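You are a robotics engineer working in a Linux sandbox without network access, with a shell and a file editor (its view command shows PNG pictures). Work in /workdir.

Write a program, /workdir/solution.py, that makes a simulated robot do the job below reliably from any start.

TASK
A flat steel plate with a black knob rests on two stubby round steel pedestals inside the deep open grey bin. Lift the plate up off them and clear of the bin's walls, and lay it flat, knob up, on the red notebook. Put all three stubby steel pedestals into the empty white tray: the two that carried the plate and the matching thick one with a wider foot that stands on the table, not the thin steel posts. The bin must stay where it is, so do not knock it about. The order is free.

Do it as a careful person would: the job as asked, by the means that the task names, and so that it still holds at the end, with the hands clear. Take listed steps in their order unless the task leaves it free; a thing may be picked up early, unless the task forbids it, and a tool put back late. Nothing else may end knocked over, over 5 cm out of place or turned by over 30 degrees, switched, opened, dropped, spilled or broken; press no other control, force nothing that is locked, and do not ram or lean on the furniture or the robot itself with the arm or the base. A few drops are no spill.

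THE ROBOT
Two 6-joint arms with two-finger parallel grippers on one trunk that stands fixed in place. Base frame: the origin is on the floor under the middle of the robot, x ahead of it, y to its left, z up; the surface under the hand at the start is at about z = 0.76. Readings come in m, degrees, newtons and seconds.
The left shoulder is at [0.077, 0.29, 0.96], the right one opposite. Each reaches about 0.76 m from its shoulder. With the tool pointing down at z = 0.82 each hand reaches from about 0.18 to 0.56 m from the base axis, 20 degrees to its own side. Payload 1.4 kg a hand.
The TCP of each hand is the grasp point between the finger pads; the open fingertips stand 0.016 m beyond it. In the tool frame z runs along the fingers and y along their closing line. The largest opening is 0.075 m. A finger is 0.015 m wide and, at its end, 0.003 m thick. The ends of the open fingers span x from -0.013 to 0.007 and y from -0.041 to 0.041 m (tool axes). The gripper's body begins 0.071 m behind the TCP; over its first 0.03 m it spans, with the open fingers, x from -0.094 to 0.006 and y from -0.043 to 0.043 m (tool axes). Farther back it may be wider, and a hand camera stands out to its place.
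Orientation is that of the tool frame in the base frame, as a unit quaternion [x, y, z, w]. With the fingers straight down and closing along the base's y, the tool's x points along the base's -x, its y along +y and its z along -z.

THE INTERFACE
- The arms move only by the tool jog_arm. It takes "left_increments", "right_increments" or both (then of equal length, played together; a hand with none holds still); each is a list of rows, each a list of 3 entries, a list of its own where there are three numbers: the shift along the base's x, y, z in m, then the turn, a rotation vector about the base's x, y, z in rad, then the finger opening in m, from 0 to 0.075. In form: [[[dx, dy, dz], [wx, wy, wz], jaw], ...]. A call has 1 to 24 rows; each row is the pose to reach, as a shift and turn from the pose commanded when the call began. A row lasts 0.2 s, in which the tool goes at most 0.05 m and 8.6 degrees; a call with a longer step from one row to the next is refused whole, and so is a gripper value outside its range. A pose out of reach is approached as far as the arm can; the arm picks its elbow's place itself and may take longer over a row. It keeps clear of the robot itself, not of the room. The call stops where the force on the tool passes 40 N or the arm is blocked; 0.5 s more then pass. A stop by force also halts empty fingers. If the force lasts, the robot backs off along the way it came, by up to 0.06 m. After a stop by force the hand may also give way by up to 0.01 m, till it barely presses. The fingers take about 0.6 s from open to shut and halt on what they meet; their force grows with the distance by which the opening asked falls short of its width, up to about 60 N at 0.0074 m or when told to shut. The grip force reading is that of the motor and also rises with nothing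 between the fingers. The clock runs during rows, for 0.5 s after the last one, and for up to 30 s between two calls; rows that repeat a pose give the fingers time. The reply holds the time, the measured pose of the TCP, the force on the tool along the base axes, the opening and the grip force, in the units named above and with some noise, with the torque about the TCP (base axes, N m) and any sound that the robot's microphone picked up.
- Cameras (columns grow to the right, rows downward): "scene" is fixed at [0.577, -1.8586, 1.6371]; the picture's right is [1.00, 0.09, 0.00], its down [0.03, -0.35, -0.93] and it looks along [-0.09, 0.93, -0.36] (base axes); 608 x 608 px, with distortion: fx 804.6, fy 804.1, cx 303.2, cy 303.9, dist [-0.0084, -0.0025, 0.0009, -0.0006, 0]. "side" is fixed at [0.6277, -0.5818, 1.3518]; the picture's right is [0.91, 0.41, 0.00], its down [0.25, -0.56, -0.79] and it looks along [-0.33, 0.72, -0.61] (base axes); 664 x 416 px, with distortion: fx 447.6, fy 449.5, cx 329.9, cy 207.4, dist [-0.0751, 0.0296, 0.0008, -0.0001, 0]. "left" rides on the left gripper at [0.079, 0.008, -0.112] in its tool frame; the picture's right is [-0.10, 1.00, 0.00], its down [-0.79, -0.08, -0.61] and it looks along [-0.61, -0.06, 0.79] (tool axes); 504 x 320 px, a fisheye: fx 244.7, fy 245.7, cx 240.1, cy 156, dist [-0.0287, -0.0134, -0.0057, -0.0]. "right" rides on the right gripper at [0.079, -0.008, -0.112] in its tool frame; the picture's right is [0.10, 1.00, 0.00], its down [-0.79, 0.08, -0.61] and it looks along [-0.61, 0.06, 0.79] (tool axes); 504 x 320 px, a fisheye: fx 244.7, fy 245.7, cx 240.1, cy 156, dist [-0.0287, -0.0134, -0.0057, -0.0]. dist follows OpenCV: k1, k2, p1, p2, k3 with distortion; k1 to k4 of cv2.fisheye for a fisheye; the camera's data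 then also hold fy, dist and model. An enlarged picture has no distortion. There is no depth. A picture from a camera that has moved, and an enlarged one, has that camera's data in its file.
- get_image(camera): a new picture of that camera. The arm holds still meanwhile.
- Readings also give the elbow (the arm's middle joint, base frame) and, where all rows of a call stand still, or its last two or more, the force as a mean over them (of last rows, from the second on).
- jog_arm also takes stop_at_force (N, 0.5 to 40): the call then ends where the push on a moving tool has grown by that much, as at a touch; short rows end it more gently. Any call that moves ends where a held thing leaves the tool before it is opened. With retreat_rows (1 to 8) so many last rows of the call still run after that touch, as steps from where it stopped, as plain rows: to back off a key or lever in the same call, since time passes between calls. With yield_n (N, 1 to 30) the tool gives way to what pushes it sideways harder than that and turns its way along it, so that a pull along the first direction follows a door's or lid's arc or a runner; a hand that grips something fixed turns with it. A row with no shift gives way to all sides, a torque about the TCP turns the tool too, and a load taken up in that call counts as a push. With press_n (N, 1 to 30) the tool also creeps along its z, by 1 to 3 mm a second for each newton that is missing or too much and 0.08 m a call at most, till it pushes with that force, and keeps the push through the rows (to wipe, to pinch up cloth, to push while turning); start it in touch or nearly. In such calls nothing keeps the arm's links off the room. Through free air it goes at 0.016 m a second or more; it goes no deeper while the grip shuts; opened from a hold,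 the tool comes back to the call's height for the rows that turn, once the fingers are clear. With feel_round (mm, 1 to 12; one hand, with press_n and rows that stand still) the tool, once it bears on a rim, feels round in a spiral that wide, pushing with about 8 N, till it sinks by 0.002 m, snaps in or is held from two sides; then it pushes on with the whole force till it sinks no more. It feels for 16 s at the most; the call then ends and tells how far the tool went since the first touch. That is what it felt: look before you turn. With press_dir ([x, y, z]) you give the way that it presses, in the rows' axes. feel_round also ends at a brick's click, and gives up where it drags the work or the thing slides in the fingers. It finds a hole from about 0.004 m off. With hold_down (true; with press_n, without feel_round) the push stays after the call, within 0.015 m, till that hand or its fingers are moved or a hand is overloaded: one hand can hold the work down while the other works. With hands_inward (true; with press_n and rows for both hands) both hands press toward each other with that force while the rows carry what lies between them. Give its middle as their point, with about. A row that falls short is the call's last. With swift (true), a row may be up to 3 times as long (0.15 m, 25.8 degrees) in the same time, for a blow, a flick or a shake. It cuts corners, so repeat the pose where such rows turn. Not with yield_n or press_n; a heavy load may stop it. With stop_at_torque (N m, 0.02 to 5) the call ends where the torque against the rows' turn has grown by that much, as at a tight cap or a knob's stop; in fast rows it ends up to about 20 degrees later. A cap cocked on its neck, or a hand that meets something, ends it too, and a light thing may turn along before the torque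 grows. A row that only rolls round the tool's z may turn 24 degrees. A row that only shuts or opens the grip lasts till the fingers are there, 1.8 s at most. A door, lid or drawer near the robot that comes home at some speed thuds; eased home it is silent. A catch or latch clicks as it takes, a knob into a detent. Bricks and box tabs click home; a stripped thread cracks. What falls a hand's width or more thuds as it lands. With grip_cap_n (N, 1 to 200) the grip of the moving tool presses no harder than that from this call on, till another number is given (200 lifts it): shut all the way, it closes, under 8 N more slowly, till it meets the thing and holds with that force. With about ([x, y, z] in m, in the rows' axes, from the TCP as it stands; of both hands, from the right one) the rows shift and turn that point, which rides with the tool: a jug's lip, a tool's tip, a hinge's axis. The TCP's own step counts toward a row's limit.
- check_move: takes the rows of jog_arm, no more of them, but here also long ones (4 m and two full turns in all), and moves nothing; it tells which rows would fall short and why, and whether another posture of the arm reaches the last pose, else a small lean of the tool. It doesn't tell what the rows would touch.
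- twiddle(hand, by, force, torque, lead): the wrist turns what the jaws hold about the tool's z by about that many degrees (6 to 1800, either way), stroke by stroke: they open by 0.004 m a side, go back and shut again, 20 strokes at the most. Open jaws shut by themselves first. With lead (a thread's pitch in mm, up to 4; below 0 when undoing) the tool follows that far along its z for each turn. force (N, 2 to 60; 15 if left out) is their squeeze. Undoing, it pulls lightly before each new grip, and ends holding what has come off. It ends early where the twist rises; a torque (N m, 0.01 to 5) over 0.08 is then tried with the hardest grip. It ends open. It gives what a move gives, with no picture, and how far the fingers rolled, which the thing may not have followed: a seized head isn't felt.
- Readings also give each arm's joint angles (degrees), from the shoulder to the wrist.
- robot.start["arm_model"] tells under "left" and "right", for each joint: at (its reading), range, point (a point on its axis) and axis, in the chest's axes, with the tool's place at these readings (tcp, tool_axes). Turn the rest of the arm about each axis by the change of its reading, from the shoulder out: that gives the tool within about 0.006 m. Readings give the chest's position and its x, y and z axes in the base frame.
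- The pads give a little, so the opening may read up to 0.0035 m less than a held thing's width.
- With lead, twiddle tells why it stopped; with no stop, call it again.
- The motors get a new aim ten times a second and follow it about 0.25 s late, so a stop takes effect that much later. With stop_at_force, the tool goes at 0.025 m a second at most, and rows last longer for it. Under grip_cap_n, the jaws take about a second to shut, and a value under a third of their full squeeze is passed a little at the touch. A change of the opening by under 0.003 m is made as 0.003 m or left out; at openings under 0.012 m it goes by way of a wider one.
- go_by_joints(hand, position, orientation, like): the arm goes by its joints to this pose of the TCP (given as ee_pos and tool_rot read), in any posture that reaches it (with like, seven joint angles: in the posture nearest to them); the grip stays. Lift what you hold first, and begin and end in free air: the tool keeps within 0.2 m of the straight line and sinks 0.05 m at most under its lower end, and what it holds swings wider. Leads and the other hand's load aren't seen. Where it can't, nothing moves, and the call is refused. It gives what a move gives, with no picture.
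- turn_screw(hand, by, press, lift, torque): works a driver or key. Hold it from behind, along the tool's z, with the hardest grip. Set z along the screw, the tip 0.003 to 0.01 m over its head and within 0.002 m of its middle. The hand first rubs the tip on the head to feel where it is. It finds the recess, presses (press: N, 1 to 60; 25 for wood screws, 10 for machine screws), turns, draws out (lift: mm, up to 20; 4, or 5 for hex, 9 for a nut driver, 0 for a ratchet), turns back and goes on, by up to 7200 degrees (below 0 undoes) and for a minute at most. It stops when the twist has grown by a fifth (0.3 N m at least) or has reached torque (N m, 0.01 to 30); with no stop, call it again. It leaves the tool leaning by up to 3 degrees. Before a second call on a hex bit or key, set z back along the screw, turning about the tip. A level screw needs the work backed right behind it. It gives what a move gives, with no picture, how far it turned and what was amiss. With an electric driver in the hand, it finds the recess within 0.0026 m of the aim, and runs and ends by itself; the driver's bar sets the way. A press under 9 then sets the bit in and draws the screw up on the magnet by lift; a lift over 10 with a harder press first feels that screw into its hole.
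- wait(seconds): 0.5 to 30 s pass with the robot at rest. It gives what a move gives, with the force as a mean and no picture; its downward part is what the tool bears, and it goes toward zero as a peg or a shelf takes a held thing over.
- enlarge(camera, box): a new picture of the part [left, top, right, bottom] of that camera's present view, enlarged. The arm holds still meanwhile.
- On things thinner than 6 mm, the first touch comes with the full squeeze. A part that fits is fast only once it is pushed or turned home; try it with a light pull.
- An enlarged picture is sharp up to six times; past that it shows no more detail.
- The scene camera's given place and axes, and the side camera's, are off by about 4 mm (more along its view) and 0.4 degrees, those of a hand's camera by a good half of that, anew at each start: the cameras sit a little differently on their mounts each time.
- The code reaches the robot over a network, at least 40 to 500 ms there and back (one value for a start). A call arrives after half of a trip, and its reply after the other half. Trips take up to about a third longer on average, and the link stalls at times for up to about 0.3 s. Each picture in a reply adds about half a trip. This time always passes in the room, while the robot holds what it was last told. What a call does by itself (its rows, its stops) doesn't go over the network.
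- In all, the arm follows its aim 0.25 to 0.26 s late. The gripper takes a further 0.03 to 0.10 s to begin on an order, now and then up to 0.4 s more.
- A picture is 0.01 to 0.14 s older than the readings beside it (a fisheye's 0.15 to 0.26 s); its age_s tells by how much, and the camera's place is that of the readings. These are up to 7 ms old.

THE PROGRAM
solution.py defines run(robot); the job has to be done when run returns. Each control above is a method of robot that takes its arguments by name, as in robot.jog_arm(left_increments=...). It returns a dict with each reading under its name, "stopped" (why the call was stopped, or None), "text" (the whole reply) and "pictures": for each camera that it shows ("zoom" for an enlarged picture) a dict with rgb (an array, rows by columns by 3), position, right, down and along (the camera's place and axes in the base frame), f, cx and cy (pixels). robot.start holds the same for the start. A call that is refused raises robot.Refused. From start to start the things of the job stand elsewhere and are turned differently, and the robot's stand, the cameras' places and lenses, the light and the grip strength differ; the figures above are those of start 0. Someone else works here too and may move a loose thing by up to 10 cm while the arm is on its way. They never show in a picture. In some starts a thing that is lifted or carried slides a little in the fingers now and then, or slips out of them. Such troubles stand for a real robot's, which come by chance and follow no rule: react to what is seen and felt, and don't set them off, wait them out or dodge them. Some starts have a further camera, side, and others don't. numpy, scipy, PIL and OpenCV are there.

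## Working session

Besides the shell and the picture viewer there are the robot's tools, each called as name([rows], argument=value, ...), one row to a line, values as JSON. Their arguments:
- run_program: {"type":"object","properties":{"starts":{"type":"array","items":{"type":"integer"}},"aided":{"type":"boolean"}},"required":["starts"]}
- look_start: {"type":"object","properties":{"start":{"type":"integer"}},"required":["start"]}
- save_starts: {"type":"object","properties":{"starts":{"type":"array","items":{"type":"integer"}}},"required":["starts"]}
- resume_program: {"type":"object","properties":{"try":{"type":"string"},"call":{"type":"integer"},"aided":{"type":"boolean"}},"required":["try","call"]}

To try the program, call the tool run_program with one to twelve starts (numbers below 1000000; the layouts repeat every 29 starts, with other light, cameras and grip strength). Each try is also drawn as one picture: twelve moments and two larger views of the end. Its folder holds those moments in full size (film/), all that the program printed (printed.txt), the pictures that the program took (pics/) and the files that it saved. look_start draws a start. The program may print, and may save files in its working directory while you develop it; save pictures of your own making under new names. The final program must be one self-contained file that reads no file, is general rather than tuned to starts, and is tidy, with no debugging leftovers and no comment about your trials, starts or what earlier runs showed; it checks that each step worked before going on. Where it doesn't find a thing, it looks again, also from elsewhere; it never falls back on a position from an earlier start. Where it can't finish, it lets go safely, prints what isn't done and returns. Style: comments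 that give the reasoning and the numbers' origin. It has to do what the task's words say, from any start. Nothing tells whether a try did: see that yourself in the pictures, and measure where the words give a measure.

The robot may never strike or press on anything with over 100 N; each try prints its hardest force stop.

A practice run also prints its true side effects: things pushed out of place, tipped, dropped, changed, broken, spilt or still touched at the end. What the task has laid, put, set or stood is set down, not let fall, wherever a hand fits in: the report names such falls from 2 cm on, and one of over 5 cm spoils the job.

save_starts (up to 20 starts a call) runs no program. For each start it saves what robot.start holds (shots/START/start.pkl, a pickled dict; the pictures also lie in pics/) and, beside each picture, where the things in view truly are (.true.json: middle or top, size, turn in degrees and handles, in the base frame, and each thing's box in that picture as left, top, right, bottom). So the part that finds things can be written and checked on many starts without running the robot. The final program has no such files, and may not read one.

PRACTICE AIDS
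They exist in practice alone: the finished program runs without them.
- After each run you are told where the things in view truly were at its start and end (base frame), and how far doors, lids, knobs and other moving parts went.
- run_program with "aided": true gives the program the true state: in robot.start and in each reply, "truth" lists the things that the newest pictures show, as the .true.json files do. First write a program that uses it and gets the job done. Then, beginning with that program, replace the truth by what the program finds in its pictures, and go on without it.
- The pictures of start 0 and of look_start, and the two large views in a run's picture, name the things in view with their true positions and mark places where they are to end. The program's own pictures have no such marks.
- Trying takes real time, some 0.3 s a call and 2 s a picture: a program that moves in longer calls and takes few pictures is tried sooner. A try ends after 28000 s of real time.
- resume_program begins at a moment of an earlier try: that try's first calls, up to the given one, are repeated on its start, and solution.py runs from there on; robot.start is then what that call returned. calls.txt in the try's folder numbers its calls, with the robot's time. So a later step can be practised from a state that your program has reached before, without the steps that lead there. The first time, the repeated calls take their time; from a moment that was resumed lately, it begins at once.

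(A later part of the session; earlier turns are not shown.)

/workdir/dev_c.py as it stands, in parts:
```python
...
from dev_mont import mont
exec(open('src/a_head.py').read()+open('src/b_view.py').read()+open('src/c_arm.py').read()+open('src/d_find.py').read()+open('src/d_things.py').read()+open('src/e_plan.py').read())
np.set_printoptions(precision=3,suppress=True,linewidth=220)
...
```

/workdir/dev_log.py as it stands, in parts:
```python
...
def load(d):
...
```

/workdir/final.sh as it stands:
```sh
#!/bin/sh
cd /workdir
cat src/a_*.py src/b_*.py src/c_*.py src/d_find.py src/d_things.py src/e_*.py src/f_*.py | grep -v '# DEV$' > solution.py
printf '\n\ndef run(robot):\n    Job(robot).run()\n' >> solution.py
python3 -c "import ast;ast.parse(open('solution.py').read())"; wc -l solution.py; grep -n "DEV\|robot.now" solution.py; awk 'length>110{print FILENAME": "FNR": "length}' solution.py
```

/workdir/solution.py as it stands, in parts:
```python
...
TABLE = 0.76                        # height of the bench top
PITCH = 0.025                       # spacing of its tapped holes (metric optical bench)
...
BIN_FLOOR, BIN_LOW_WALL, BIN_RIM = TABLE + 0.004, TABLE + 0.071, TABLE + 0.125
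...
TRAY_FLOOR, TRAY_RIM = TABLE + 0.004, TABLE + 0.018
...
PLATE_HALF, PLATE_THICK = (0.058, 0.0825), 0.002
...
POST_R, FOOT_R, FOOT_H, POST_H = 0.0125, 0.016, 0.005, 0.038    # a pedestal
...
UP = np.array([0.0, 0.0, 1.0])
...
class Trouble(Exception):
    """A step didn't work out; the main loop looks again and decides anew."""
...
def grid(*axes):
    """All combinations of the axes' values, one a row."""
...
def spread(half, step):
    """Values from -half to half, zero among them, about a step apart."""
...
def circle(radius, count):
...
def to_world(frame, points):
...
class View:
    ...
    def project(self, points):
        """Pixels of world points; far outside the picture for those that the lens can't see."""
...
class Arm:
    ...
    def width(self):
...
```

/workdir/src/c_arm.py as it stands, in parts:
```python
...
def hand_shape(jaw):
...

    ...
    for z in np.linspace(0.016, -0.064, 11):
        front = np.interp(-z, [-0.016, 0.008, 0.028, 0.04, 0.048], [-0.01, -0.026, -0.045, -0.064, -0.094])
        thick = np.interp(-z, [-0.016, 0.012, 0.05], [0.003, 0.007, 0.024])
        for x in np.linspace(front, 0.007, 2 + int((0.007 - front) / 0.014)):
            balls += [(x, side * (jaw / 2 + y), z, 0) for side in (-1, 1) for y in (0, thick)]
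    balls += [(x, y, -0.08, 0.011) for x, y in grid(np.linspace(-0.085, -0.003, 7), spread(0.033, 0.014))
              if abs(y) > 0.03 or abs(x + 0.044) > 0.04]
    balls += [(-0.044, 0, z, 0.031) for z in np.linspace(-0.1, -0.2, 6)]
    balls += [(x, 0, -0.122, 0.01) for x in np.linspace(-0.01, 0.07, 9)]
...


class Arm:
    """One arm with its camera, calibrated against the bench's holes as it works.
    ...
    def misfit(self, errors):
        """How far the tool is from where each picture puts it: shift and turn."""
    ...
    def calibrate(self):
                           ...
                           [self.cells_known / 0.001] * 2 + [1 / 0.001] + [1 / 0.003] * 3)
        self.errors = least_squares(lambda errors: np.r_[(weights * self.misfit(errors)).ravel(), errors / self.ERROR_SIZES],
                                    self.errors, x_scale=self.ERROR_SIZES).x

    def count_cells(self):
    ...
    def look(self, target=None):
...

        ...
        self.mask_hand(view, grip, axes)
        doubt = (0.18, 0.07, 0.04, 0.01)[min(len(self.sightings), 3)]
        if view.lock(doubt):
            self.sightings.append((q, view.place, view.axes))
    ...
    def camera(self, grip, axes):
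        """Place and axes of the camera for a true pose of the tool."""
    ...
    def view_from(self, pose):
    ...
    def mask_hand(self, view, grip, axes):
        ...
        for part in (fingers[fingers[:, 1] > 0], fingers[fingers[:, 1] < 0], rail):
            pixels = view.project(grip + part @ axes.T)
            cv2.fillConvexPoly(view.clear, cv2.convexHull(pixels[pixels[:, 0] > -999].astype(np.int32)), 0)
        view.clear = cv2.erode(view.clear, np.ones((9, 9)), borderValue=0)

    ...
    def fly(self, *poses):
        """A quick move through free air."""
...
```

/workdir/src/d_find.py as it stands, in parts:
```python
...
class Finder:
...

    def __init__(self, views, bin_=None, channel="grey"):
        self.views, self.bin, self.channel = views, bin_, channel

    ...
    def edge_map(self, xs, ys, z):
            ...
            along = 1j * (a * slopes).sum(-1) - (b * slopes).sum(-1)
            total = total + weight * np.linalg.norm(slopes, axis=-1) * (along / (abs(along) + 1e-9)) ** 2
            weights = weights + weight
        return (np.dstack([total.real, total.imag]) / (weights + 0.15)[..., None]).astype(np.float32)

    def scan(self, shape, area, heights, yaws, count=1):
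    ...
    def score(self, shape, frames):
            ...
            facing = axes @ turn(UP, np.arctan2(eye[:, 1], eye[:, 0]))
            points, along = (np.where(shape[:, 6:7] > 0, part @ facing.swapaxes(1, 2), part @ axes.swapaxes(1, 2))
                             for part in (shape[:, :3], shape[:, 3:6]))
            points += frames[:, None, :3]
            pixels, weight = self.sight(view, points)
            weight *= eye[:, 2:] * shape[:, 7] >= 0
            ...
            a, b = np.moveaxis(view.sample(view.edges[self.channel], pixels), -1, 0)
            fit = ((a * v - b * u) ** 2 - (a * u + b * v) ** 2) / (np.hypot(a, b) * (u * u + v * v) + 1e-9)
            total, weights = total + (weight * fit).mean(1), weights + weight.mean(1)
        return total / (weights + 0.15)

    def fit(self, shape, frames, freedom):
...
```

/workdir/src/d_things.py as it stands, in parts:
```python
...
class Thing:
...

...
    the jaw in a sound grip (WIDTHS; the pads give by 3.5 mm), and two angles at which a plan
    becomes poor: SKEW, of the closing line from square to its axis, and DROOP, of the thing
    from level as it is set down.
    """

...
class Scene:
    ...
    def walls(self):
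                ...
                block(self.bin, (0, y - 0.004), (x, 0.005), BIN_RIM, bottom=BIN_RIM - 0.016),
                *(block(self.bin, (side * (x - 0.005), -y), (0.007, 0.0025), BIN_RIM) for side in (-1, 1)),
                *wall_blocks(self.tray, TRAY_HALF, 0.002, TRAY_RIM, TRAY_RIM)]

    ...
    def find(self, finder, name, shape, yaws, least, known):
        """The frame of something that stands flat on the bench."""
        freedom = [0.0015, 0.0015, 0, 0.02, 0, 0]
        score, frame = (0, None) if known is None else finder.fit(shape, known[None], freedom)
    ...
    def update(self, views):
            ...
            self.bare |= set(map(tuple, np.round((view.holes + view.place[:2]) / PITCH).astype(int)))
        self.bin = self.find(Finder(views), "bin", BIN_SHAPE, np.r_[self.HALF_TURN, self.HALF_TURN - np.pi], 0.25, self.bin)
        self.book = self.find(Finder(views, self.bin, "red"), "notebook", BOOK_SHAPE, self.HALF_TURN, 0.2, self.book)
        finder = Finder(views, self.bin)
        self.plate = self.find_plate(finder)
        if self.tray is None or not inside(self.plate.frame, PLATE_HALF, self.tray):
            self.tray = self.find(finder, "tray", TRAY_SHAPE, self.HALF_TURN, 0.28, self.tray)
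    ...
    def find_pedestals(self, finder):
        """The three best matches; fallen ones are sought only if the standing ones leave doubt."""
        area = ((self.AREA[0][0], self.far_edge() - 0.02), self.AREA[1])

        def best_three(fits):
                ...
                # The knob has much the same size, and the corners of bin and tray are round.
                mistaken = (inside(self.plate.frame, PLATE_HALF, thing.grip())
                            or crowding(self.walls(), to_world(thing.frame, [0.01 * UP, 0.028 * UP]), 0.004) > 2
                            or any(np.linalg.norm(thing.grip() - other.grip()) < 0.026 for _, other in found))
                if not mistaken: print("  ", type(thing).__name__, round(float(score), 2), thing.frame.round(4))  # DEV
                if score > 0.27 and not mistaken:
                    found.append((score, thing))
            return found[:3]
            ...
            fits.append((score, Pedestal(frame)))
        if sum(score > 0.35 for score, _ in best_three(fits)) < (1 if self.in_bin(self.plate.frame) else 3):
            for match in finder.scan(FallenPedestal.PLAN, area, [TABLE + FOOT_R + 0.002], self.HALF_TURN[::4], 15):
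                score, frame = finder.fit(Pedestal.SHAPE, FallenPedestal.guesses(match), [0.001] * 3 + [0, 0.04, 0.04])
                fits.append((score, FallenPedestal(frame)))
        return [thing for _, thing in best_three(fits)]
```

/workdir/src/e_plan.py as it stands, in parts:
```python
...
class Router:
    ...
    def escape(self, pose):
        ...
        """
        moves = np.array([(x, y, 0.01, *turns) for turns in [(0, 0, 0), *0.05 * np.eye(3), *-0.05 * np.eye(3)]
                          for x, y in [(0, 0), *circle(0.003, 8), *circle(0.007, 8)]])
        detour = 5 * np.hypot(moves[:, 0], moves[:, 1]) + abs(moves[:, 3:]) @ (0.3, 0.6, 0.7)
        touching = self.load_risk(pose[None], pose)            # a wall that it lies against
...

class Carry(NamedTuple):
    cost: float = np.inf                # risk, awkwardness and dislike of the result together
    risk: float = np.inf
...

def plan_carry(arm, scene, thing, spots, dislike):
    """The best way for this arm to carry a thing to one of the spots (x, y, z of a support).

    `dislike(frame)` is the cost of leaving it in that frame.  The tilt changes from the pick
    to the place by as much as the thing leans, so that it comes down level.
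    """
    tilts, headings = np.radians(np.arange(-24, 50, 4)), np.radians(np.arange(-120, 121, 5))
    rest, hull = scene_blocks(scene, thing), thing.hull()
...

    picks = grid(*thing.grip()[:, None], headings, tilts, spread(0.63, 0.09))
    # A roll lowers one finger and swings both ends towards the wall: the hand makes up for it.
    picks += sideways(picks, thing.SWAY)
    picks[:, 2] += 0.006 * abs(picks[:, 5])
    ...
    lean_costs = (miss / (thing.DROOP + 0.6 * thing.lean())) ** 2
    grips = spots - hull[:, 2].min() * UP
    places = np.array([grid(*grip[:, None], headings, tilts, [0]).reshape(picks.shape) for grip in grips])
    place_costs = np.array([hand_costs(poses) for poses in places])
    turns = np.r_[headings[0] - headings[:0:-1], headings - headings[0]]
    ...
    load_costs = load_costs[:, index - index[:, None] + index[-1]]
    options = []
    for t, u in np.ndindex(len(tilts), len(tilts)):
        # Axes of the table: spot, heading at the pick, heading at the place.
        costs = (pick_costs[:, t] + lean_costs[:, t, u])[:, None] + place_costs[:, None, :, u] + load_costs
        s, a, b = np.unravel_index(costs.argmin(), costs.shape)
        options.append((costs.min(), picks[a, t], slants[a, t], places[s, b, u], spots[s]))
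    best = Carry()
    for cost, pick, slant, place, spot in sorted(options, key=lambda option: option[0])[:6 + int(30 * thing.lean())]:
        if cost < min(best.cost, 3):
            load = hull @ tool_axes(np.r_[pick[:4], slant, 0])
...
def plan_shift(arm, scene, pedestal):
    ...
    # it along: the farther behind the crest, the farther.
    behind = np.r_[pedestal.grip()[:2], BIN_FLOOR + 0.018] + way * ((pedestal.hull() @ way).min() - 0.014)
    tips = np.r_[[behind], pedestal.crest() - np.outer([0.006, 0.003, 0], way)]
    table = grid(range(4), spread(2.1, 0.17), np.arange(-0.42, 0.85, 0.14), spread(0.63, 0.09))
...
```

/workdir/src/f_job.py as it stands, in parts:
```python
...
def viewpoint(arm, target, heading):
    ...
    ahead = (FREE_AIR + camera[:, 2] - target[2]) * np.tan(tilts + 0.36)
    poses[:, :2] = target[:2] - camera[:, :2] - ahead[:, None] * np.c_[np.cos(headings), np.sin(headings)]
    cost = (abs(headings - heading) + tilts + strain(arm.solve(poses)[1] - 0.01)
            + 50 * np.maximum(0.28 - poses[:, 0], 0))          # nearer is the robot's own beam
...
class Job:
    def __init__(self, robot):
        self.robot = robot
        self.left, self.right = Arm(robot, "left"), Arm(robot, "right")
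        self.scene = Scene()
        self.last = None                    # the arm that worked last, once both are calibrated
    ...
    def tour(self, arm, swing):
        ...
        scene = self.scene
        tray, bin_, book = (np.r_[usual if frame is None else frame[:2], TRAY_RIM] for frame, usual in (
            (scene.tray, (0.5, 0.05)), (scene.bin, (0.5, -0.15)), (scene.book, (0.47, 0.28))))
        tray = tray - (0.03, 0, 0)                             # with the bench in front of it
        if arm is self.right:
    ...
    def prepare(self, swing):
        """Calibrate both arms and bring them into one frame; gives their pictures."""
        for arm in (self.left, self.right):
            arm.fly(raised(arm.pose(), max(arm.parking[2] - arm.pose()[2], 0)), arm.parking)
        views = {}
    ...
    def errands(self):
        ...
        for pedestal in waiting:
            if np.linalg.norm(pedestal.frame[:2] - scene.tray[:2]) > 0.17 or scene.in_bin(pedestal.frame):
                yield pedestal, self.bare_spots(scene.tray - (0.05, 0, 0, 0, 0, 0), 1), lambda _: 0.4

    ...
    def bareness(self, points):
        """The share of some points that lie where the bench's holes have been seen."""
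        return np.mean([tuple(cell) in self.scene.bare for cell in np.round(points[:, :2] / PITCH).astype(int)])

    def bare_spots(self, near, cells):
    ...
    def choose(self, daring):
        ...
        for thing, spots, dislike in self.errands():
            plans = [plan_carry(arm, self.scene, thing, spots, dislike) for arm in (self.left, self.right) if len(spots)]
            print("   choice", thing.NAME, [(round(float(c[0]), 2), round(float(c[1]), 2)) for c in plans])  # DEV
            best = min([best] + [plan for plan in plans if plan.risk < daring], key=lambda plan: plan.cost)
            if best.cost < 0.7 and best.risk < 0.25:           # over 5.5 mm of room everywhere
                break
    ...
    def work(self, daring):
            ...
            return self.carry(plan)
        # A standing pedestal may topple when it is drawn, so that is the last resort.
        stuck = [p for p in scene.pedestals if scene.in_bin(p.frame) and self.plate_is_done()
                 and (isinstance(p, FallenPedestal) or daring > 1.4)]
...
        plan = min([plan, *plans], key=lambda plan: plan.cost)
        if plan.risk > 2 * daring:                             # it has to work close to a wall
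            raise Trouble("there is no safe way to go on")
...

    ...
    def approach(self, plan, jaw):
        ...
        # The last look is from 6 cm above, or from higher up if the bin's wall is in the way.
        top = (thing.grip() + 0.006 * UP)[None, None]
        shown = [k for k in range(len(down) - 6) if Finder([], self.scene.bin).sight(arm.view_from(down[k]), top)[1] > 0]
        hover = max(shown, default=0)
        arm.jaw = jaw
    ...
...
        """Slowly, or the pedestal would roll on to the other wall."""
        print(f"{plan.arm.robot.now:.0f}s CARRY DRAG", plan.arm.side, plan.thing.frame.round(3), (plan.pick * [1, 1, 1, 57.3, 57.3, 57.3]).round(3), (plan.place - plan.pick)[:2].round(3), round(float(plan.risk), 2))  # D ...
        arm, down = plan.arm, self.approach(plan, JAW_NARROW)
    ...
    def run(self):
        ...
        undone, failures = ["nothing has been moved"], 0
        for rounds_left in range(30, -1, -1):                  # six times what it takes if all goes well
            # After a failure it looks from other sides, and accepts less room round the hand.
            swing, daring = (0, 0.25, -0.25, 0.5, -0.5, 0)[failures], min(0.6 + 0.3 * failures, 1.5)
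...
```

```bash
cd /workdir && cat > dev_sub.py <<'E'
def sub(p,*pairs):
    s=open(p).read()
    for a,b in pairs:
        assert s.count(a)==1,(p,s.count(a),a)
        s=s.replace(a,b)
    open(p,'w').write(s)
E
python3 - <<'E'
from dev_sub import sub
sub('src/c_arm.py',
('''        front = np.interp(-z, [-0.016, 0.008, 0.028, 0.04, 0.048], [-0.01, -0.026, -0.045, -0.064, -0.094])
''','''        front = -np.interp(-z, [-0.016, 0.008, 0.028, 0.04, 0.048], [0.01, 0.026, 0.045, 0.064, 0.094])
'''),
('''    balls += [(x, y, -0.08, 0.011) for x, y in grid(np.linspace(-0.085, -0.003, 7), spread(0.033, 0.014))
              if abs(y) > 0.03 or abs(x + 0.044) > 0.04]
''','''    rail = grid(np.linspace(-0.085, -0.003, 7), spread(0.033, 0.014))
    balls += [(x, y, -0.08, 0.011) for x, y in rail if abs(y) > 0.03 or abs(x + 0.044) > 0.04]
'''),
('''        self.errors = least_squares(lambda errors: np.r_[(weights * self.misfit(errors)).ravel(), errors / self.ERROR_SIZES],
                                    self.errors, x_scale=self.ERROR_SIZES).x
''','''
        def residuals(errors):
            return np.r_[(weights * self.misfit(errors)).ravel(), errors / self.ERROR_SIZES]

        self.errors = least_squares(residuals, self.errors, x_scale=self.ERROR_SIZES).x
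'''),
('''            pixels = view.project(grip + part @ axes.T)
            cv2.fillConvexPoly(view.clear, cv2.convexHull(pixels[pixels[:, 0] > -999].astype(np.int32)), 0)
''','''            pixels = view.project(grip + part @ axes.T).astype(np.int32)
            cv2.fillConvexPoly(view.clear, cv2.convexHull(pixels[pixels[:, 0] > -999]), 0)
'''),
('''        doubt = (0.18, 0.07, 0.04, 0.01)[min(len(self.sightings), 3)]
''','''        # The orientation is up to 10 degrees off at first, and better known with each picture.
        doubt = (0.18, 0.07, 0.04, 0.01)[min(len(self.sightings), 3)]
'''))
sub('src/d_find.py',
('''            total = total + weight * np.linalg.norm(slopes, axis=-1) * (along / (abs(along) + 1e-9)) ** 2
''','''            along /= abs(along) + 1e-9
            total = total + weight * np.linalg.norm(slopes, axis=-1) * along ** 2
'''),
('''        return (np.dstack([total.real, total.imag]) / (weights + 0.15)[..., None]).astype(np.float32)
''','''        mean = total / (weights + self.DOUBT)
        return np.dstack([mean.real, mean.imag]).astype(np.float32)
'''),
('''    def __init__(self, views, bin_=None, channel="grey"):
''','''    DOUBT = 0.15                        # added to the views' weights: one poor view proves little

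    def __init__(self, views, bin_=None, channel="grey"):
'''),
('''            points, along = (np.where(shape[:, 6:7] > 0, part @ facing.swapaxes(1, 2), part @ axes.swapaxes(1, 2))
                             for part in (shape[:, :3], shape[:, 3:6]))
''','''            points, along = (np.where(shape[:, 6:7] > 0, part @ facing.swapaxes(1, 2),
                                      part @ axes.swapaxes(1, 2))
                             for part in (shape[:, :3], shape[:, 3:6]))
'''),
('''            fit = ((a * v - b * u) ** 2 - (a * u + b * v) ** 2) / (np.hypot(a, b) * (u * u + v * v) + 1e-9)
''','''            across, lengthwise = a * v - b * u, a * u + b * v      # an edge has its slope across it
            fit = (across ** 2 - lengthwise ** 2) / (np.hypot(a, b) * (u * u + v * v) + 1e-9)
'''),
('''        return total / (weights + 0.15)
''','''        return total / (weights + self.DOUBT)
'''))
sub('src/d_things.py',
('''    Each kind gives its edges (SHAPE), the outline of its underside (SOLE), the readings of
    the jaw in a sound grip (WIDTHS; the pads give by 3.5 mm), and two angles at which a plan
    becomes poor: SKEW, of the closing line from square to its axis, and DROOP, of the thing
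    from level as it is set down.
''','''    Each kind gives:
    SHAPE   its edges;
    SOLE    points that outline its underside;
    WIDTHS  the range of the jaw's reading in a sound grip (the pads give by 3.5 mm);
    SKEW    the angle of the closing line from square to its axis at which a grip becomes poor;
    DROOP   its lean, as it is set down, at which that becomes poor;
    SWAY    the lever by which rolled fingers are moved aside, to pass it evenly on both sides.
'''),
('''                *(block(self.bin, (side * (x - 0.005), -y), (0.007, 0.0025), BIN_RIM) for side in (-1, 1)),
''','''                block(self.bin, (0.005 - x, -y), (0.007, 0.0025), BIN_RIM),
                block(self.bin, (x - 0.005, -y), (0.007, 0.0025), BIN_RIM),
'''),
('''        self.bin = self.find(Finder(views), "bin", BIN_SHAPE, np.r_[self.HALF_TURN, self.HALF_TURN - np.pi], 0.25, self.bin)
        self.book = self.find(Finder(views, self.bin, "red"), "notebook", BOOK_SHAPE, self.HALF_TURN, 0.2, self.book)
        finder = Finder(views, self.bin)
        self.plate = self.find_plate(finder)
''','''        full_turn = np.r_[self.HALF_TURN, self.HALF_TURN - np.pi]
        self.bin = self.find(Finder(views), "bin", BIN_SHAPE, full_turn, 0.25, self.bin)
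        finder, red_finder = Finder(views, self.bin), Finder(views, self.bin, "red")
        self.book = self.find(red_finder, "notebook", BOOK_SHAPE, self.HALF_TURN, 0.2, self.book)
        self.plate = self.find_plate(finder)
        # The tray can't be seen while the plate rests on it.
'''),
('''                mistaken = (inside(self.plate.frame, PLATE_HALF, thing.grip())
                            or crowding(self.walls(), to_world(thing.frame, [0.01 * UP, 0.028 * UP]), 0.004) > 2
                            or any(np.linalg.norm(thing.grip() - other.grip()) < 0.026 for _, other in found))
                if not mistaken: print("  ", type(thing).__name__, round(float(score), 2), thing.frame.round(4))  # DEV
                if score > 0.27 and not mistaken:
''','''                grip, core = thing.grip(), to_world(thing.frame, [0.01 * UP, 0.028 * UP])
                mistaken = inside(self.plate.frame, PLATE_HALF, grip) or crowding(walls, core, 0.004) > 2
                again = any(np.linalg.norm(grip - other.grip()) < 0.026 for _, other in found)
                if not mistaken and not again and score > 0.2: print("  ", type(thing).__name__, round(float(score), 2), thing.frame.round(4))  # DEV
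                if score > 0.27 and not mistaken and not again:
'''),
('''        area = ((self.AREA[0][0], self.far_edge() - 0.02), self.AREA[1])
''','''        area, walls = ((self.AREA[0][0], self.far_edge() - 0.02), self.AREA[1]), self.walls()
'''),
('''        if sum(score > 0.35 for score, _ in best_three(fits)) < (1 if self.in_bin(self.plate.frame) else 3):
            for match in finder.scan(FallenPedestal.PLAN, area, [TABLE + FOOT_R + 0.002], self.HALF_TURN[::4], 15):
                score, frame = finder.fit(Pedestal.SHAPE, FallenPedestal.guesses(match), [0.001] * 3 + [0, 0.04, 0.04])
''','''        expected = 1 if self.in_bin(self.plate.frame) else 3       # the plate covers two
        if sum(score > 0.35 for score, _ in best_three(fits)) < expected:
            height, freedom = TABLE + FOOT_R + 0.002, [0.001] * 3 + [0, 0.04, 0.04]
            for match in finder.scan(FallenPedestal.PLAN, area, [height], self.HALF_TURN[::4], 15):
                score, frame = finder.fit(Pedestal.SHAPE, FallenPedestal.guesses(match), freedom)
'''),
('''        """The frame of something that stands flat on the bench."""
''','''        """The frame of something flat on the bench; sought anew unless it is plainly still there."""
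'''))
sub('src/e_plan.py',
('''        moves = np.array([(x, y, 0.01, *turns) for turns in [(0, 0, 0), *0.05 * np.eye(3), *-0.05 * np.eye(3)]
                          for x, y in [(0, 0), *circle(0.003, 8), *circle(0.007, 8)]])
''','''        turns = [(0, 0, 0), *0.05 * np.eye(3), *-0.05 * np.eye(3)]
        shifts = [(0, 0), *circle(0.003, 8), *circle(0.007, 8)]
        moves = np.array([(*shift, 0.01, *angles) for angles in turns for shift in shifts])
'''),
('''    places = np.array([grid(*grip[:, None], headings, tilts, [0]).reshape(picks.shape) for grip in grips])
''','''    places = np.array([grid(*grip[:, None], headings, tilts, [0]) for grip in grips])
    places = places.reshape(-1, *picks.shape)
'''),
('''        costs = (pick_costs[:, t] + lean_costs[:, t, u])[:, None] + place_costs[:, None, :, u] + load_costs
''','''        costs = ((pick_costs[:, t] + lean_costs[:, t, u])[:, None]
                 + place_costs[:, None, :, u] + load_costs)
'''),
('''    best = Carry()
    for cost, pick, slant, place, spot in sorted(options, key=lambda option: option[0])[:6 + int(30 * thing.lean())]:
''','''    # Only the best few are worth the search for a way; more of them for an awkward load.
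    options.sort(key=lambda option: option[0])
    best = Carry()
    for cost, pick, slant, place, spot in options[:6 + int(30 * thing.lean())]:
'''),
('''    behind = np.r_[pedestal.grip()[:2], BIN_FLOOR + 0.018] + way * ((pedestal.hull() @ way).min() - 0.014)
''','''    rear = (pedestal.hull() @ way).min()
    behind = np.r_[pedestal.grip()[:2], BIN_FLOOR + 0.018] + (rear - 0.014) * way
'''),
('''    """The best way for this arm to carry a thing to one of the spots (x, y, z of a support).

    `dislike(frame)` is the cost of leaving it in that frame.  The tilt changes from the pick
    to the place by as much as the thing leans, so that it comes down level.
''','''    """The best way for this arm to carry a thing to one of the spots (x, y, z of a support).

    `dislike(frame)` is the cost of leaving it in that frame.  The tilt changes from the pick
    to the place by as much as the thing leans, so that it comes down level.  All costs are on
    the scale of `crowding`: 0.1 is a mere preference, 1 is poor, and 3 out of the question.
'''),
('''    grips = spots - hull[:, 2].min() * UP
''','''
    grips = spots - hull[:, 2].min() * UP
'''),
('''    picks = grid(*thing.grip()[:, None], headings, tilts, spread(0.63, 0.09))
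    # A roll lowers one finger and swings both ends towards the wall: the hand makes up for it.
''','''    # A roll of 36 degrees gets the hand to a pedestal that touches a wall.  It lowers one finger
    # and swings both ends towards that wall, which the grip point makes up for.
    picks = grid(*thing.grip()[:, None], headings, tilts, spread(0.63, 0.09))
'''),
('''    options = []
''','''
    options = []
'''))
sub('src/f_job.py',
('''    poses[:, :2] = target[:2] - camera[:, :2] - ahead[:, None] * np.c_[np.cos(headings), np.sin(headings)]
''','''    forward = np.c_[np.cos(headings), np.sin(headings)]
    poses[:, :2] = target[:2] - camera[:, :2] - ahead[:, None] * forward
'''),
('''        tray, bin_, book = (np.r_[usual if frame is None else frame[:2], TRAY_RIM] for frame, usual in (
            (scene.tray, (0.5, 0.05)), (scene.bin, (0.5, -0.15)), (scene.book, (0.47, 0.28))))
''','''        # Till the things are found, it aims at the middle, right and left of the bench in reach.
        aims = ((scene.tray, (0.5, 0.05)), (scene.bin, (0.5, -0.15)), (scene.book, (0.47, 0.28)))
        tray, bin_, book = (np.r_[aim if frame is None else frame[:2], TRAY_RIM] for frame, aim in aims)
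'''),
('''            if np.linalg.norm(pedestal.frame[:2] - scene.tray[:2]) > 0.17 or scene.in_bin(pedestal.frame):
''','''            far = np.linalg.norm(pedestal.frame[:2] - scene.tray[:2]) > 0.17
            if far or scene.in_bin(pedestal.frame):
'''),
('''        return np.mean([tuple(cell) in self.scene.bare for cell in np.round(points[:, :2] / PITCH).astype(int)])
''','''        cells = np.round(points[:, :2] / PITCH).astype(int)
        return np.mean([tuple(cell) in self.scene.bare for cell in cells])
'''),
('''            plans = [plan_carry(arm, self.scene, thing, spots, dislike) for arm in (self.left, self.right) if len(spots)]
''','''            if len(spots) == 0:
                continue
            plans = [plan_carry(arm, self.scene, thing, spots, dislike) for arm in self.arms]
'''),
('''            best = min([best] + [plan for plan in plans if plan.risk < daring], key=lambda plan: plan.cost)
''','''            best = cheapest([best, *(plan for plan in plans if plan.risk < daring)])
'''),
('''        plans = [plan_shift(arm, scene, p) for p in stuck for arm in (self.left, self.right)]
        plan = min([plan, *plans], key=lambda plan: plan.cost)
        if plan.risk > 2 * daring:                             # it has to work close to a wall
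            raise Trouble("there is no safe way to go on")
''','''        plan = cheapest([plan_shift(arm, scene, p) for p in stuck for arm in self.arms])
        if plan.risk > 2 * daring:                             # it has to work close to a wall
            raise Trouble("what is left is out of sight, or can't be gripped safely")
'''),
('''        self.left, self.right = Arm(robot, "left"), Arm(robot, "right")
''','''        self.arms = self.left, self.right = Arm(robot, "left"), Arm(robot, "right")
'''),
('''        for arm in (self.left, self.right):
            arm.fly(raised''','''        for arm in self.arms:
            arm.fly(raised'''),
('''        top = (thing.grip() + 0.006 * UP)[None, None]
        shown = [k for k in range(len(down) - 6) if Finder([], self.scene.bin).sight(arm.view_from(down[k]), top)[1] > 0]
''','''        top, sight = (thing.grip() + 0.006 * UP)[None, None], Finder([], self.scene.bin).sight
        shown = [k for k, pose in enumerate(down[:-6]) if sight(arm.view_from(pose), top)[1] > 0]
'''),
('''        for rounds_left in range(30, -1, -1):                  # six times what it takes if all goes well
''','''        for rounds_left in range(30, -1, -1):                  # five do, if all goes well
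'''),
('''        """Slowly, or the pedestal would roll on to the other wall."""
''','''        """Move a pedestal with a fingertip; slowly, or it would roll on to the other wall."""
'''),
('''        # A standing pedestal may topple when it is drawn, so that is the last resort.
''','''        # A standing pedestal may topple when it is shifted, so that is the last resort.
'''))
sub('src/e_plan.py',
('''def plan_carry(''','''def cheapest(plans):
    return min(plans, key=lambda plan: plan.cost, default=Plan())


def plan_carry('''),
('''class Carry(NamedTuple):
''','''class Plan(NamedTuple):
    """What one arm does with one thing, between two poses.  The default stands for no plan."""

'''))
for p in ('src/e_plan.py','src/f_job.py'):
    s=open(p).read().replace('Carry(','Plan(');open(p,'w').write(s)
E
./final.sh; awk 'length>105{print FNR": "$0}' solution.py; cat src/f_job.py | sed -n '150,310p' | grep -v '# DEV$'
```

```text
1549 solution.py
    def work(self, daring):
        """Carry the next thing; or, if no grip fits, make room for one."""
        scene, plan = self.scene, self.choose(daring)
        if plan.arm is not None:
            return self.carry(plan)
        # A standing pedestal may topple when it is shifted, so that is the last resort.
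        stuck = [p for p in scene.pedestals if scene.in_bin(p.frame) and self.plate_is_done()
                 and (isinstance(p, FallenPedestal) or daring > 1.4)]
        plan = cheapest([plan_shift(arm, scene, p) for p in stuck for arm in self.arms])
        if plan.risk > 2 * daring:                             # it has to work close to a wall
            raise Trouble("what is left is out of sight, or can't be gripped safely")
        return self.shift(plan)

    # ---- carrying
    def approach(self, plan, jaw):
        """Go to a thing and look at it once more.  Gives the last 3 cm of the way to it."""
        arm, thing = plan.arm, plan.thing
        self.last, self.focus = arm, thing.grip()
        _, (up, across, down) = Router(arm, scene_blocks(self.scene), jaw).route(arm.pose(), plan.pick)
        # The last look is from 6 cm above, or from higher up if the bin's wall is in the way.
        top, sight = (thing.grip() + 0.006 * UP)[None, None], Finder([], self.scene.bin).sight
        shown = [k for k, pose in enumerate(down[:-6]) if sight(arm.view_from(pose), top)[1] > 0]
        hover = max(shown, default=0)
        arm.jaw = jaw
        arm.fly(*up[1:], *across)
        if shown:
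            arm.follow(down[:hover + 1], rest=2)
            finder = Finder(arm.look(), self.scene.bin)
            shifts = grid(spread(0.008, 0.001), spread(0.008, 0.001), [0], [0], [0], [0])
            scores = finder.score(thing.SHAPE, thing.frame + shifts)
            if scores.max() < 0.16:                            # an empty place scores about 0.1
                raise Trouble(f"the {thing.NAME} is no longer there")
            if scores.max() > 0.3:                             # else too little of it shows
                down = down + shifts[scores.argmax()]
        arm.follow(down[hover:-3], 0.01)
        arm.settle(down[-4])                                   # the last pose above the thing
        return down[-4:]

    def pick_up(self, plan):
        """Gives the pose of the grip."""
        arm, thing, down = plan.arm, plan.thing, self.approach(plan, JAW_OPEN)
        arm.follow(down, 0.01)
        arm.settle(down[-1])
        held = down[-1] + thing.tipping(down[-1])
        if (held != down[-1]).any():                           # else its foot would shove the bin
            arm.follow([down[-1], held], 0.004)
        arm.set_jaw(0)
        if not thing.WIDTHS[0] < arm.width() < thing.WIDTHS[1]:
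            raise Trouble(f"the fingers missed the {thing.NAME}")
        return held

    def shift(self, plan):
        """Move a pedestal with a fingertip; slowly, or it would roll on to the other wall."""
        arm, down = plan.arm, self.approach(plan, JAW_NARROW)
        arm.follow(down[:-1], 0.01)
        arm.settle(down[-2])
        # Asked for 6 mm more than it can go, the soft arm rests on it with a few newtons.
        start = raised(down[-1], -0.006)
        arm.follow([down[-2], start], 0.004)
        arm.follow([start, start + plan.place - plan.pick], 0.002)

    def lower(self, arm, place, reach):
        """Go down from 24 mm above a pose till the hand stops following; gives its height there.

        The force reading is mostly friction, but the soft arm simply stays behind its
        command.  Well above the expected height, a short stall may be mere backlash.
        """
        step, heights = 0.004, []
        arm.settle(raised(place, 0.024), 0.002)
        for level in np.arange(0.02, -reach, -step):
            arm.play([arm.solve(raised(place, level))[0] + arm.bias], rest=0)
            heights.append(arm.pose()[2] - place[2])
            steps = 2 if abs(heights[-1]) < 0.006 else 6
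            if len(heights) > steps and heights[-1 - steps] - heights[-1] < 0.2 * steps * step:
                break
        # Take back the push, or the hand would spring down as the fingers open.
        arm.play([arm.solve(raised(place, level + (steps - 0.5) * step))[0] + arm.bias], rest=0)
        return heights[-1]

    def deliver(self, arm, router, start, place):
        _, (up, across, down) = router.route(start, place)
        arm.rise(up)
        arm.settle(up[-1], 0.005)
        arm.follow(across)
        arm.creep(down[:-3])
        if self.lower(arm, place, 0.06) > 0.019:               # more than a grip can slide
            raise Trouble("something is in the way of the load")
        arm.set_jaw(JAW_OPEN)

    def carry(self, plan):
        arm, thing, scene = plan.arm, plan.thing, self.scene
        pick = self.pick_up(plan)
        router = Router(arm, scene_blocks(scene, thing), 2 * POST_R, plan.load)
        try:
            self.deliver(arm, router, pick, plan.place)
        except Trouble as trouble:
            if not arm.holds():
                raise
            print("Putting it back, as", trouble)
            self.deliver(arm, router, arm.pose(), pick)
        finally:
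            # Set down or lost, it is now somewhere below the hand.
            thing.frame[:2] = arm.pose()[:2]
            self.focus = np.r_[thing.frame[:2], TABLE + POST_H / 2]

    def withdraw(self, arm):
        """Let go, on whatever lies below if something is still held, and rise into free air."""
        if arm.holds():
            self.lower(arm, raised(arm.pose(), -0.024), arm.pose()[2] - TABLE)
        if arm.jaw == 0:
            arm.set_jaw(JAW_OPEN)
        if arm.pose()[2] < FREE_AIR - 0.015:
            way = Router(arm, scene_blocks(self.scene), arm.jaw).escape(arm.pose())[0]
            narrow = len(way) if self.scene.in_bin(way[0]) else 5
            arm.rise(way[:narrow])
            if len(way) > narrow:
                arm.follow(way[narrow - 1:])

    def run(self):
        """Look, do the next thing, and look again, till the pictures show the job done."""
        undone, failures = ["nothing has been moved"], 0
        for rounds_left in range(30, -1, -1):                  # five do, if all goes well
            # After a failure it looks from other sides, and accepts less room round the hand.
            swing, daring = (0, 0.25, -0.25, 0.5, -0.5, 0)[failures], min(0.6 + 0.3 * failures, 1.5)
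            try:
                if self.last is None:
                    views = self.prepare(swing)
                else:
                    self.withdraw(self.last)
                    views = self.survey(swing)
                self.scene.update(views)
                undone = self.undone()
                if not undone:
                    print("Done: the plate lies on the notebook and three pedestals are in the tray.")
                    return
                if rounds_left:
                    self.work(daring)
                failures = 0
            except (Trouble, self.robot.Refused) as trouble:
                print(f"Trouble: {trouble}.")
                failures += 1
                if failures > 5:
                    break
        try:
            if self.last is not None:
                self.withdraw(self.last)
        except (Trouble, self.robot.Refused) as trouble:
            undone.append(f"the hand could not be taken clear, as {trouble}")
        print("Not done, as last seen:", "; ".join(undone) + ".")
```

```bash
cd /workdir && python3 - <<'E'
from dev_sub import sub
sub('src/f_job.py',
('''        # Asked for 6 mm more than it can go, the soft arm rests on it with a few newtons.
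''','''        # Asked for 6 mm more than it can go, the soft arm rests on a crest with a few newtons.
'''),
('''        """Gives the pose of the grip."""
''','''        """Grip a thing, and check that by the jaw's width.  Gives the pose of the grip."""
'''),
('''    def deliver(self, arm, router, start, place):
''','''    def deliver(self, arm, router, start, place):
        """Lift the load, take it across and set it down.  A lost load stops the arm by itself."""
'''),
('''    def carry(self, plan):
''','''    def carry(self, plan):
        """Pick a thing up and deliver it; if the way is barred, put it back."""
'''))
E
./final.sh; python3 - <<'E'
# names that are defined but never used
import ast,re
s=open('/workdir/solution.py').read();t=ast.parse(s)
names=set()
for n in ast.walk(t):
    if isinstance(n,(ast.FunctionDef,ast.ClassDef)):names.add(n.name)
    if isinstance(n,ast.Name) and isinstance(n.ctx,ast.Store):names.add(n.id)
    if isinstance(n,ast.Attribute) and isinstance(n.ctx,ast.Store):names.add(n.attr)
    if isinstance(n,ast.arg):names.add(n.arg)
used={n.id for n in ast.walk(t) if isinstance(n,ast.Name) and isinstance(n.ctx,ast.Load)}|{n.attr for n in ast.walk(t) if isinstance(n,ast.Attribute) and isinstance(n.ctx,ast.Load)}
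print('unused',names-used)
import builtins
print('undefined',{n.id for n in ast.walk(t) if isinstance(n,ast.Name) and isinstance(n.ctx,ast.Load)}-names-set(dir(builtins)))
E
```

```text
1551 solution.py
unused {'_', '__init__'}
undefined {'trouble', 'Rot', 'NamedTuple', 'least_squares', 'cv2', 'copy', 'np'}
```

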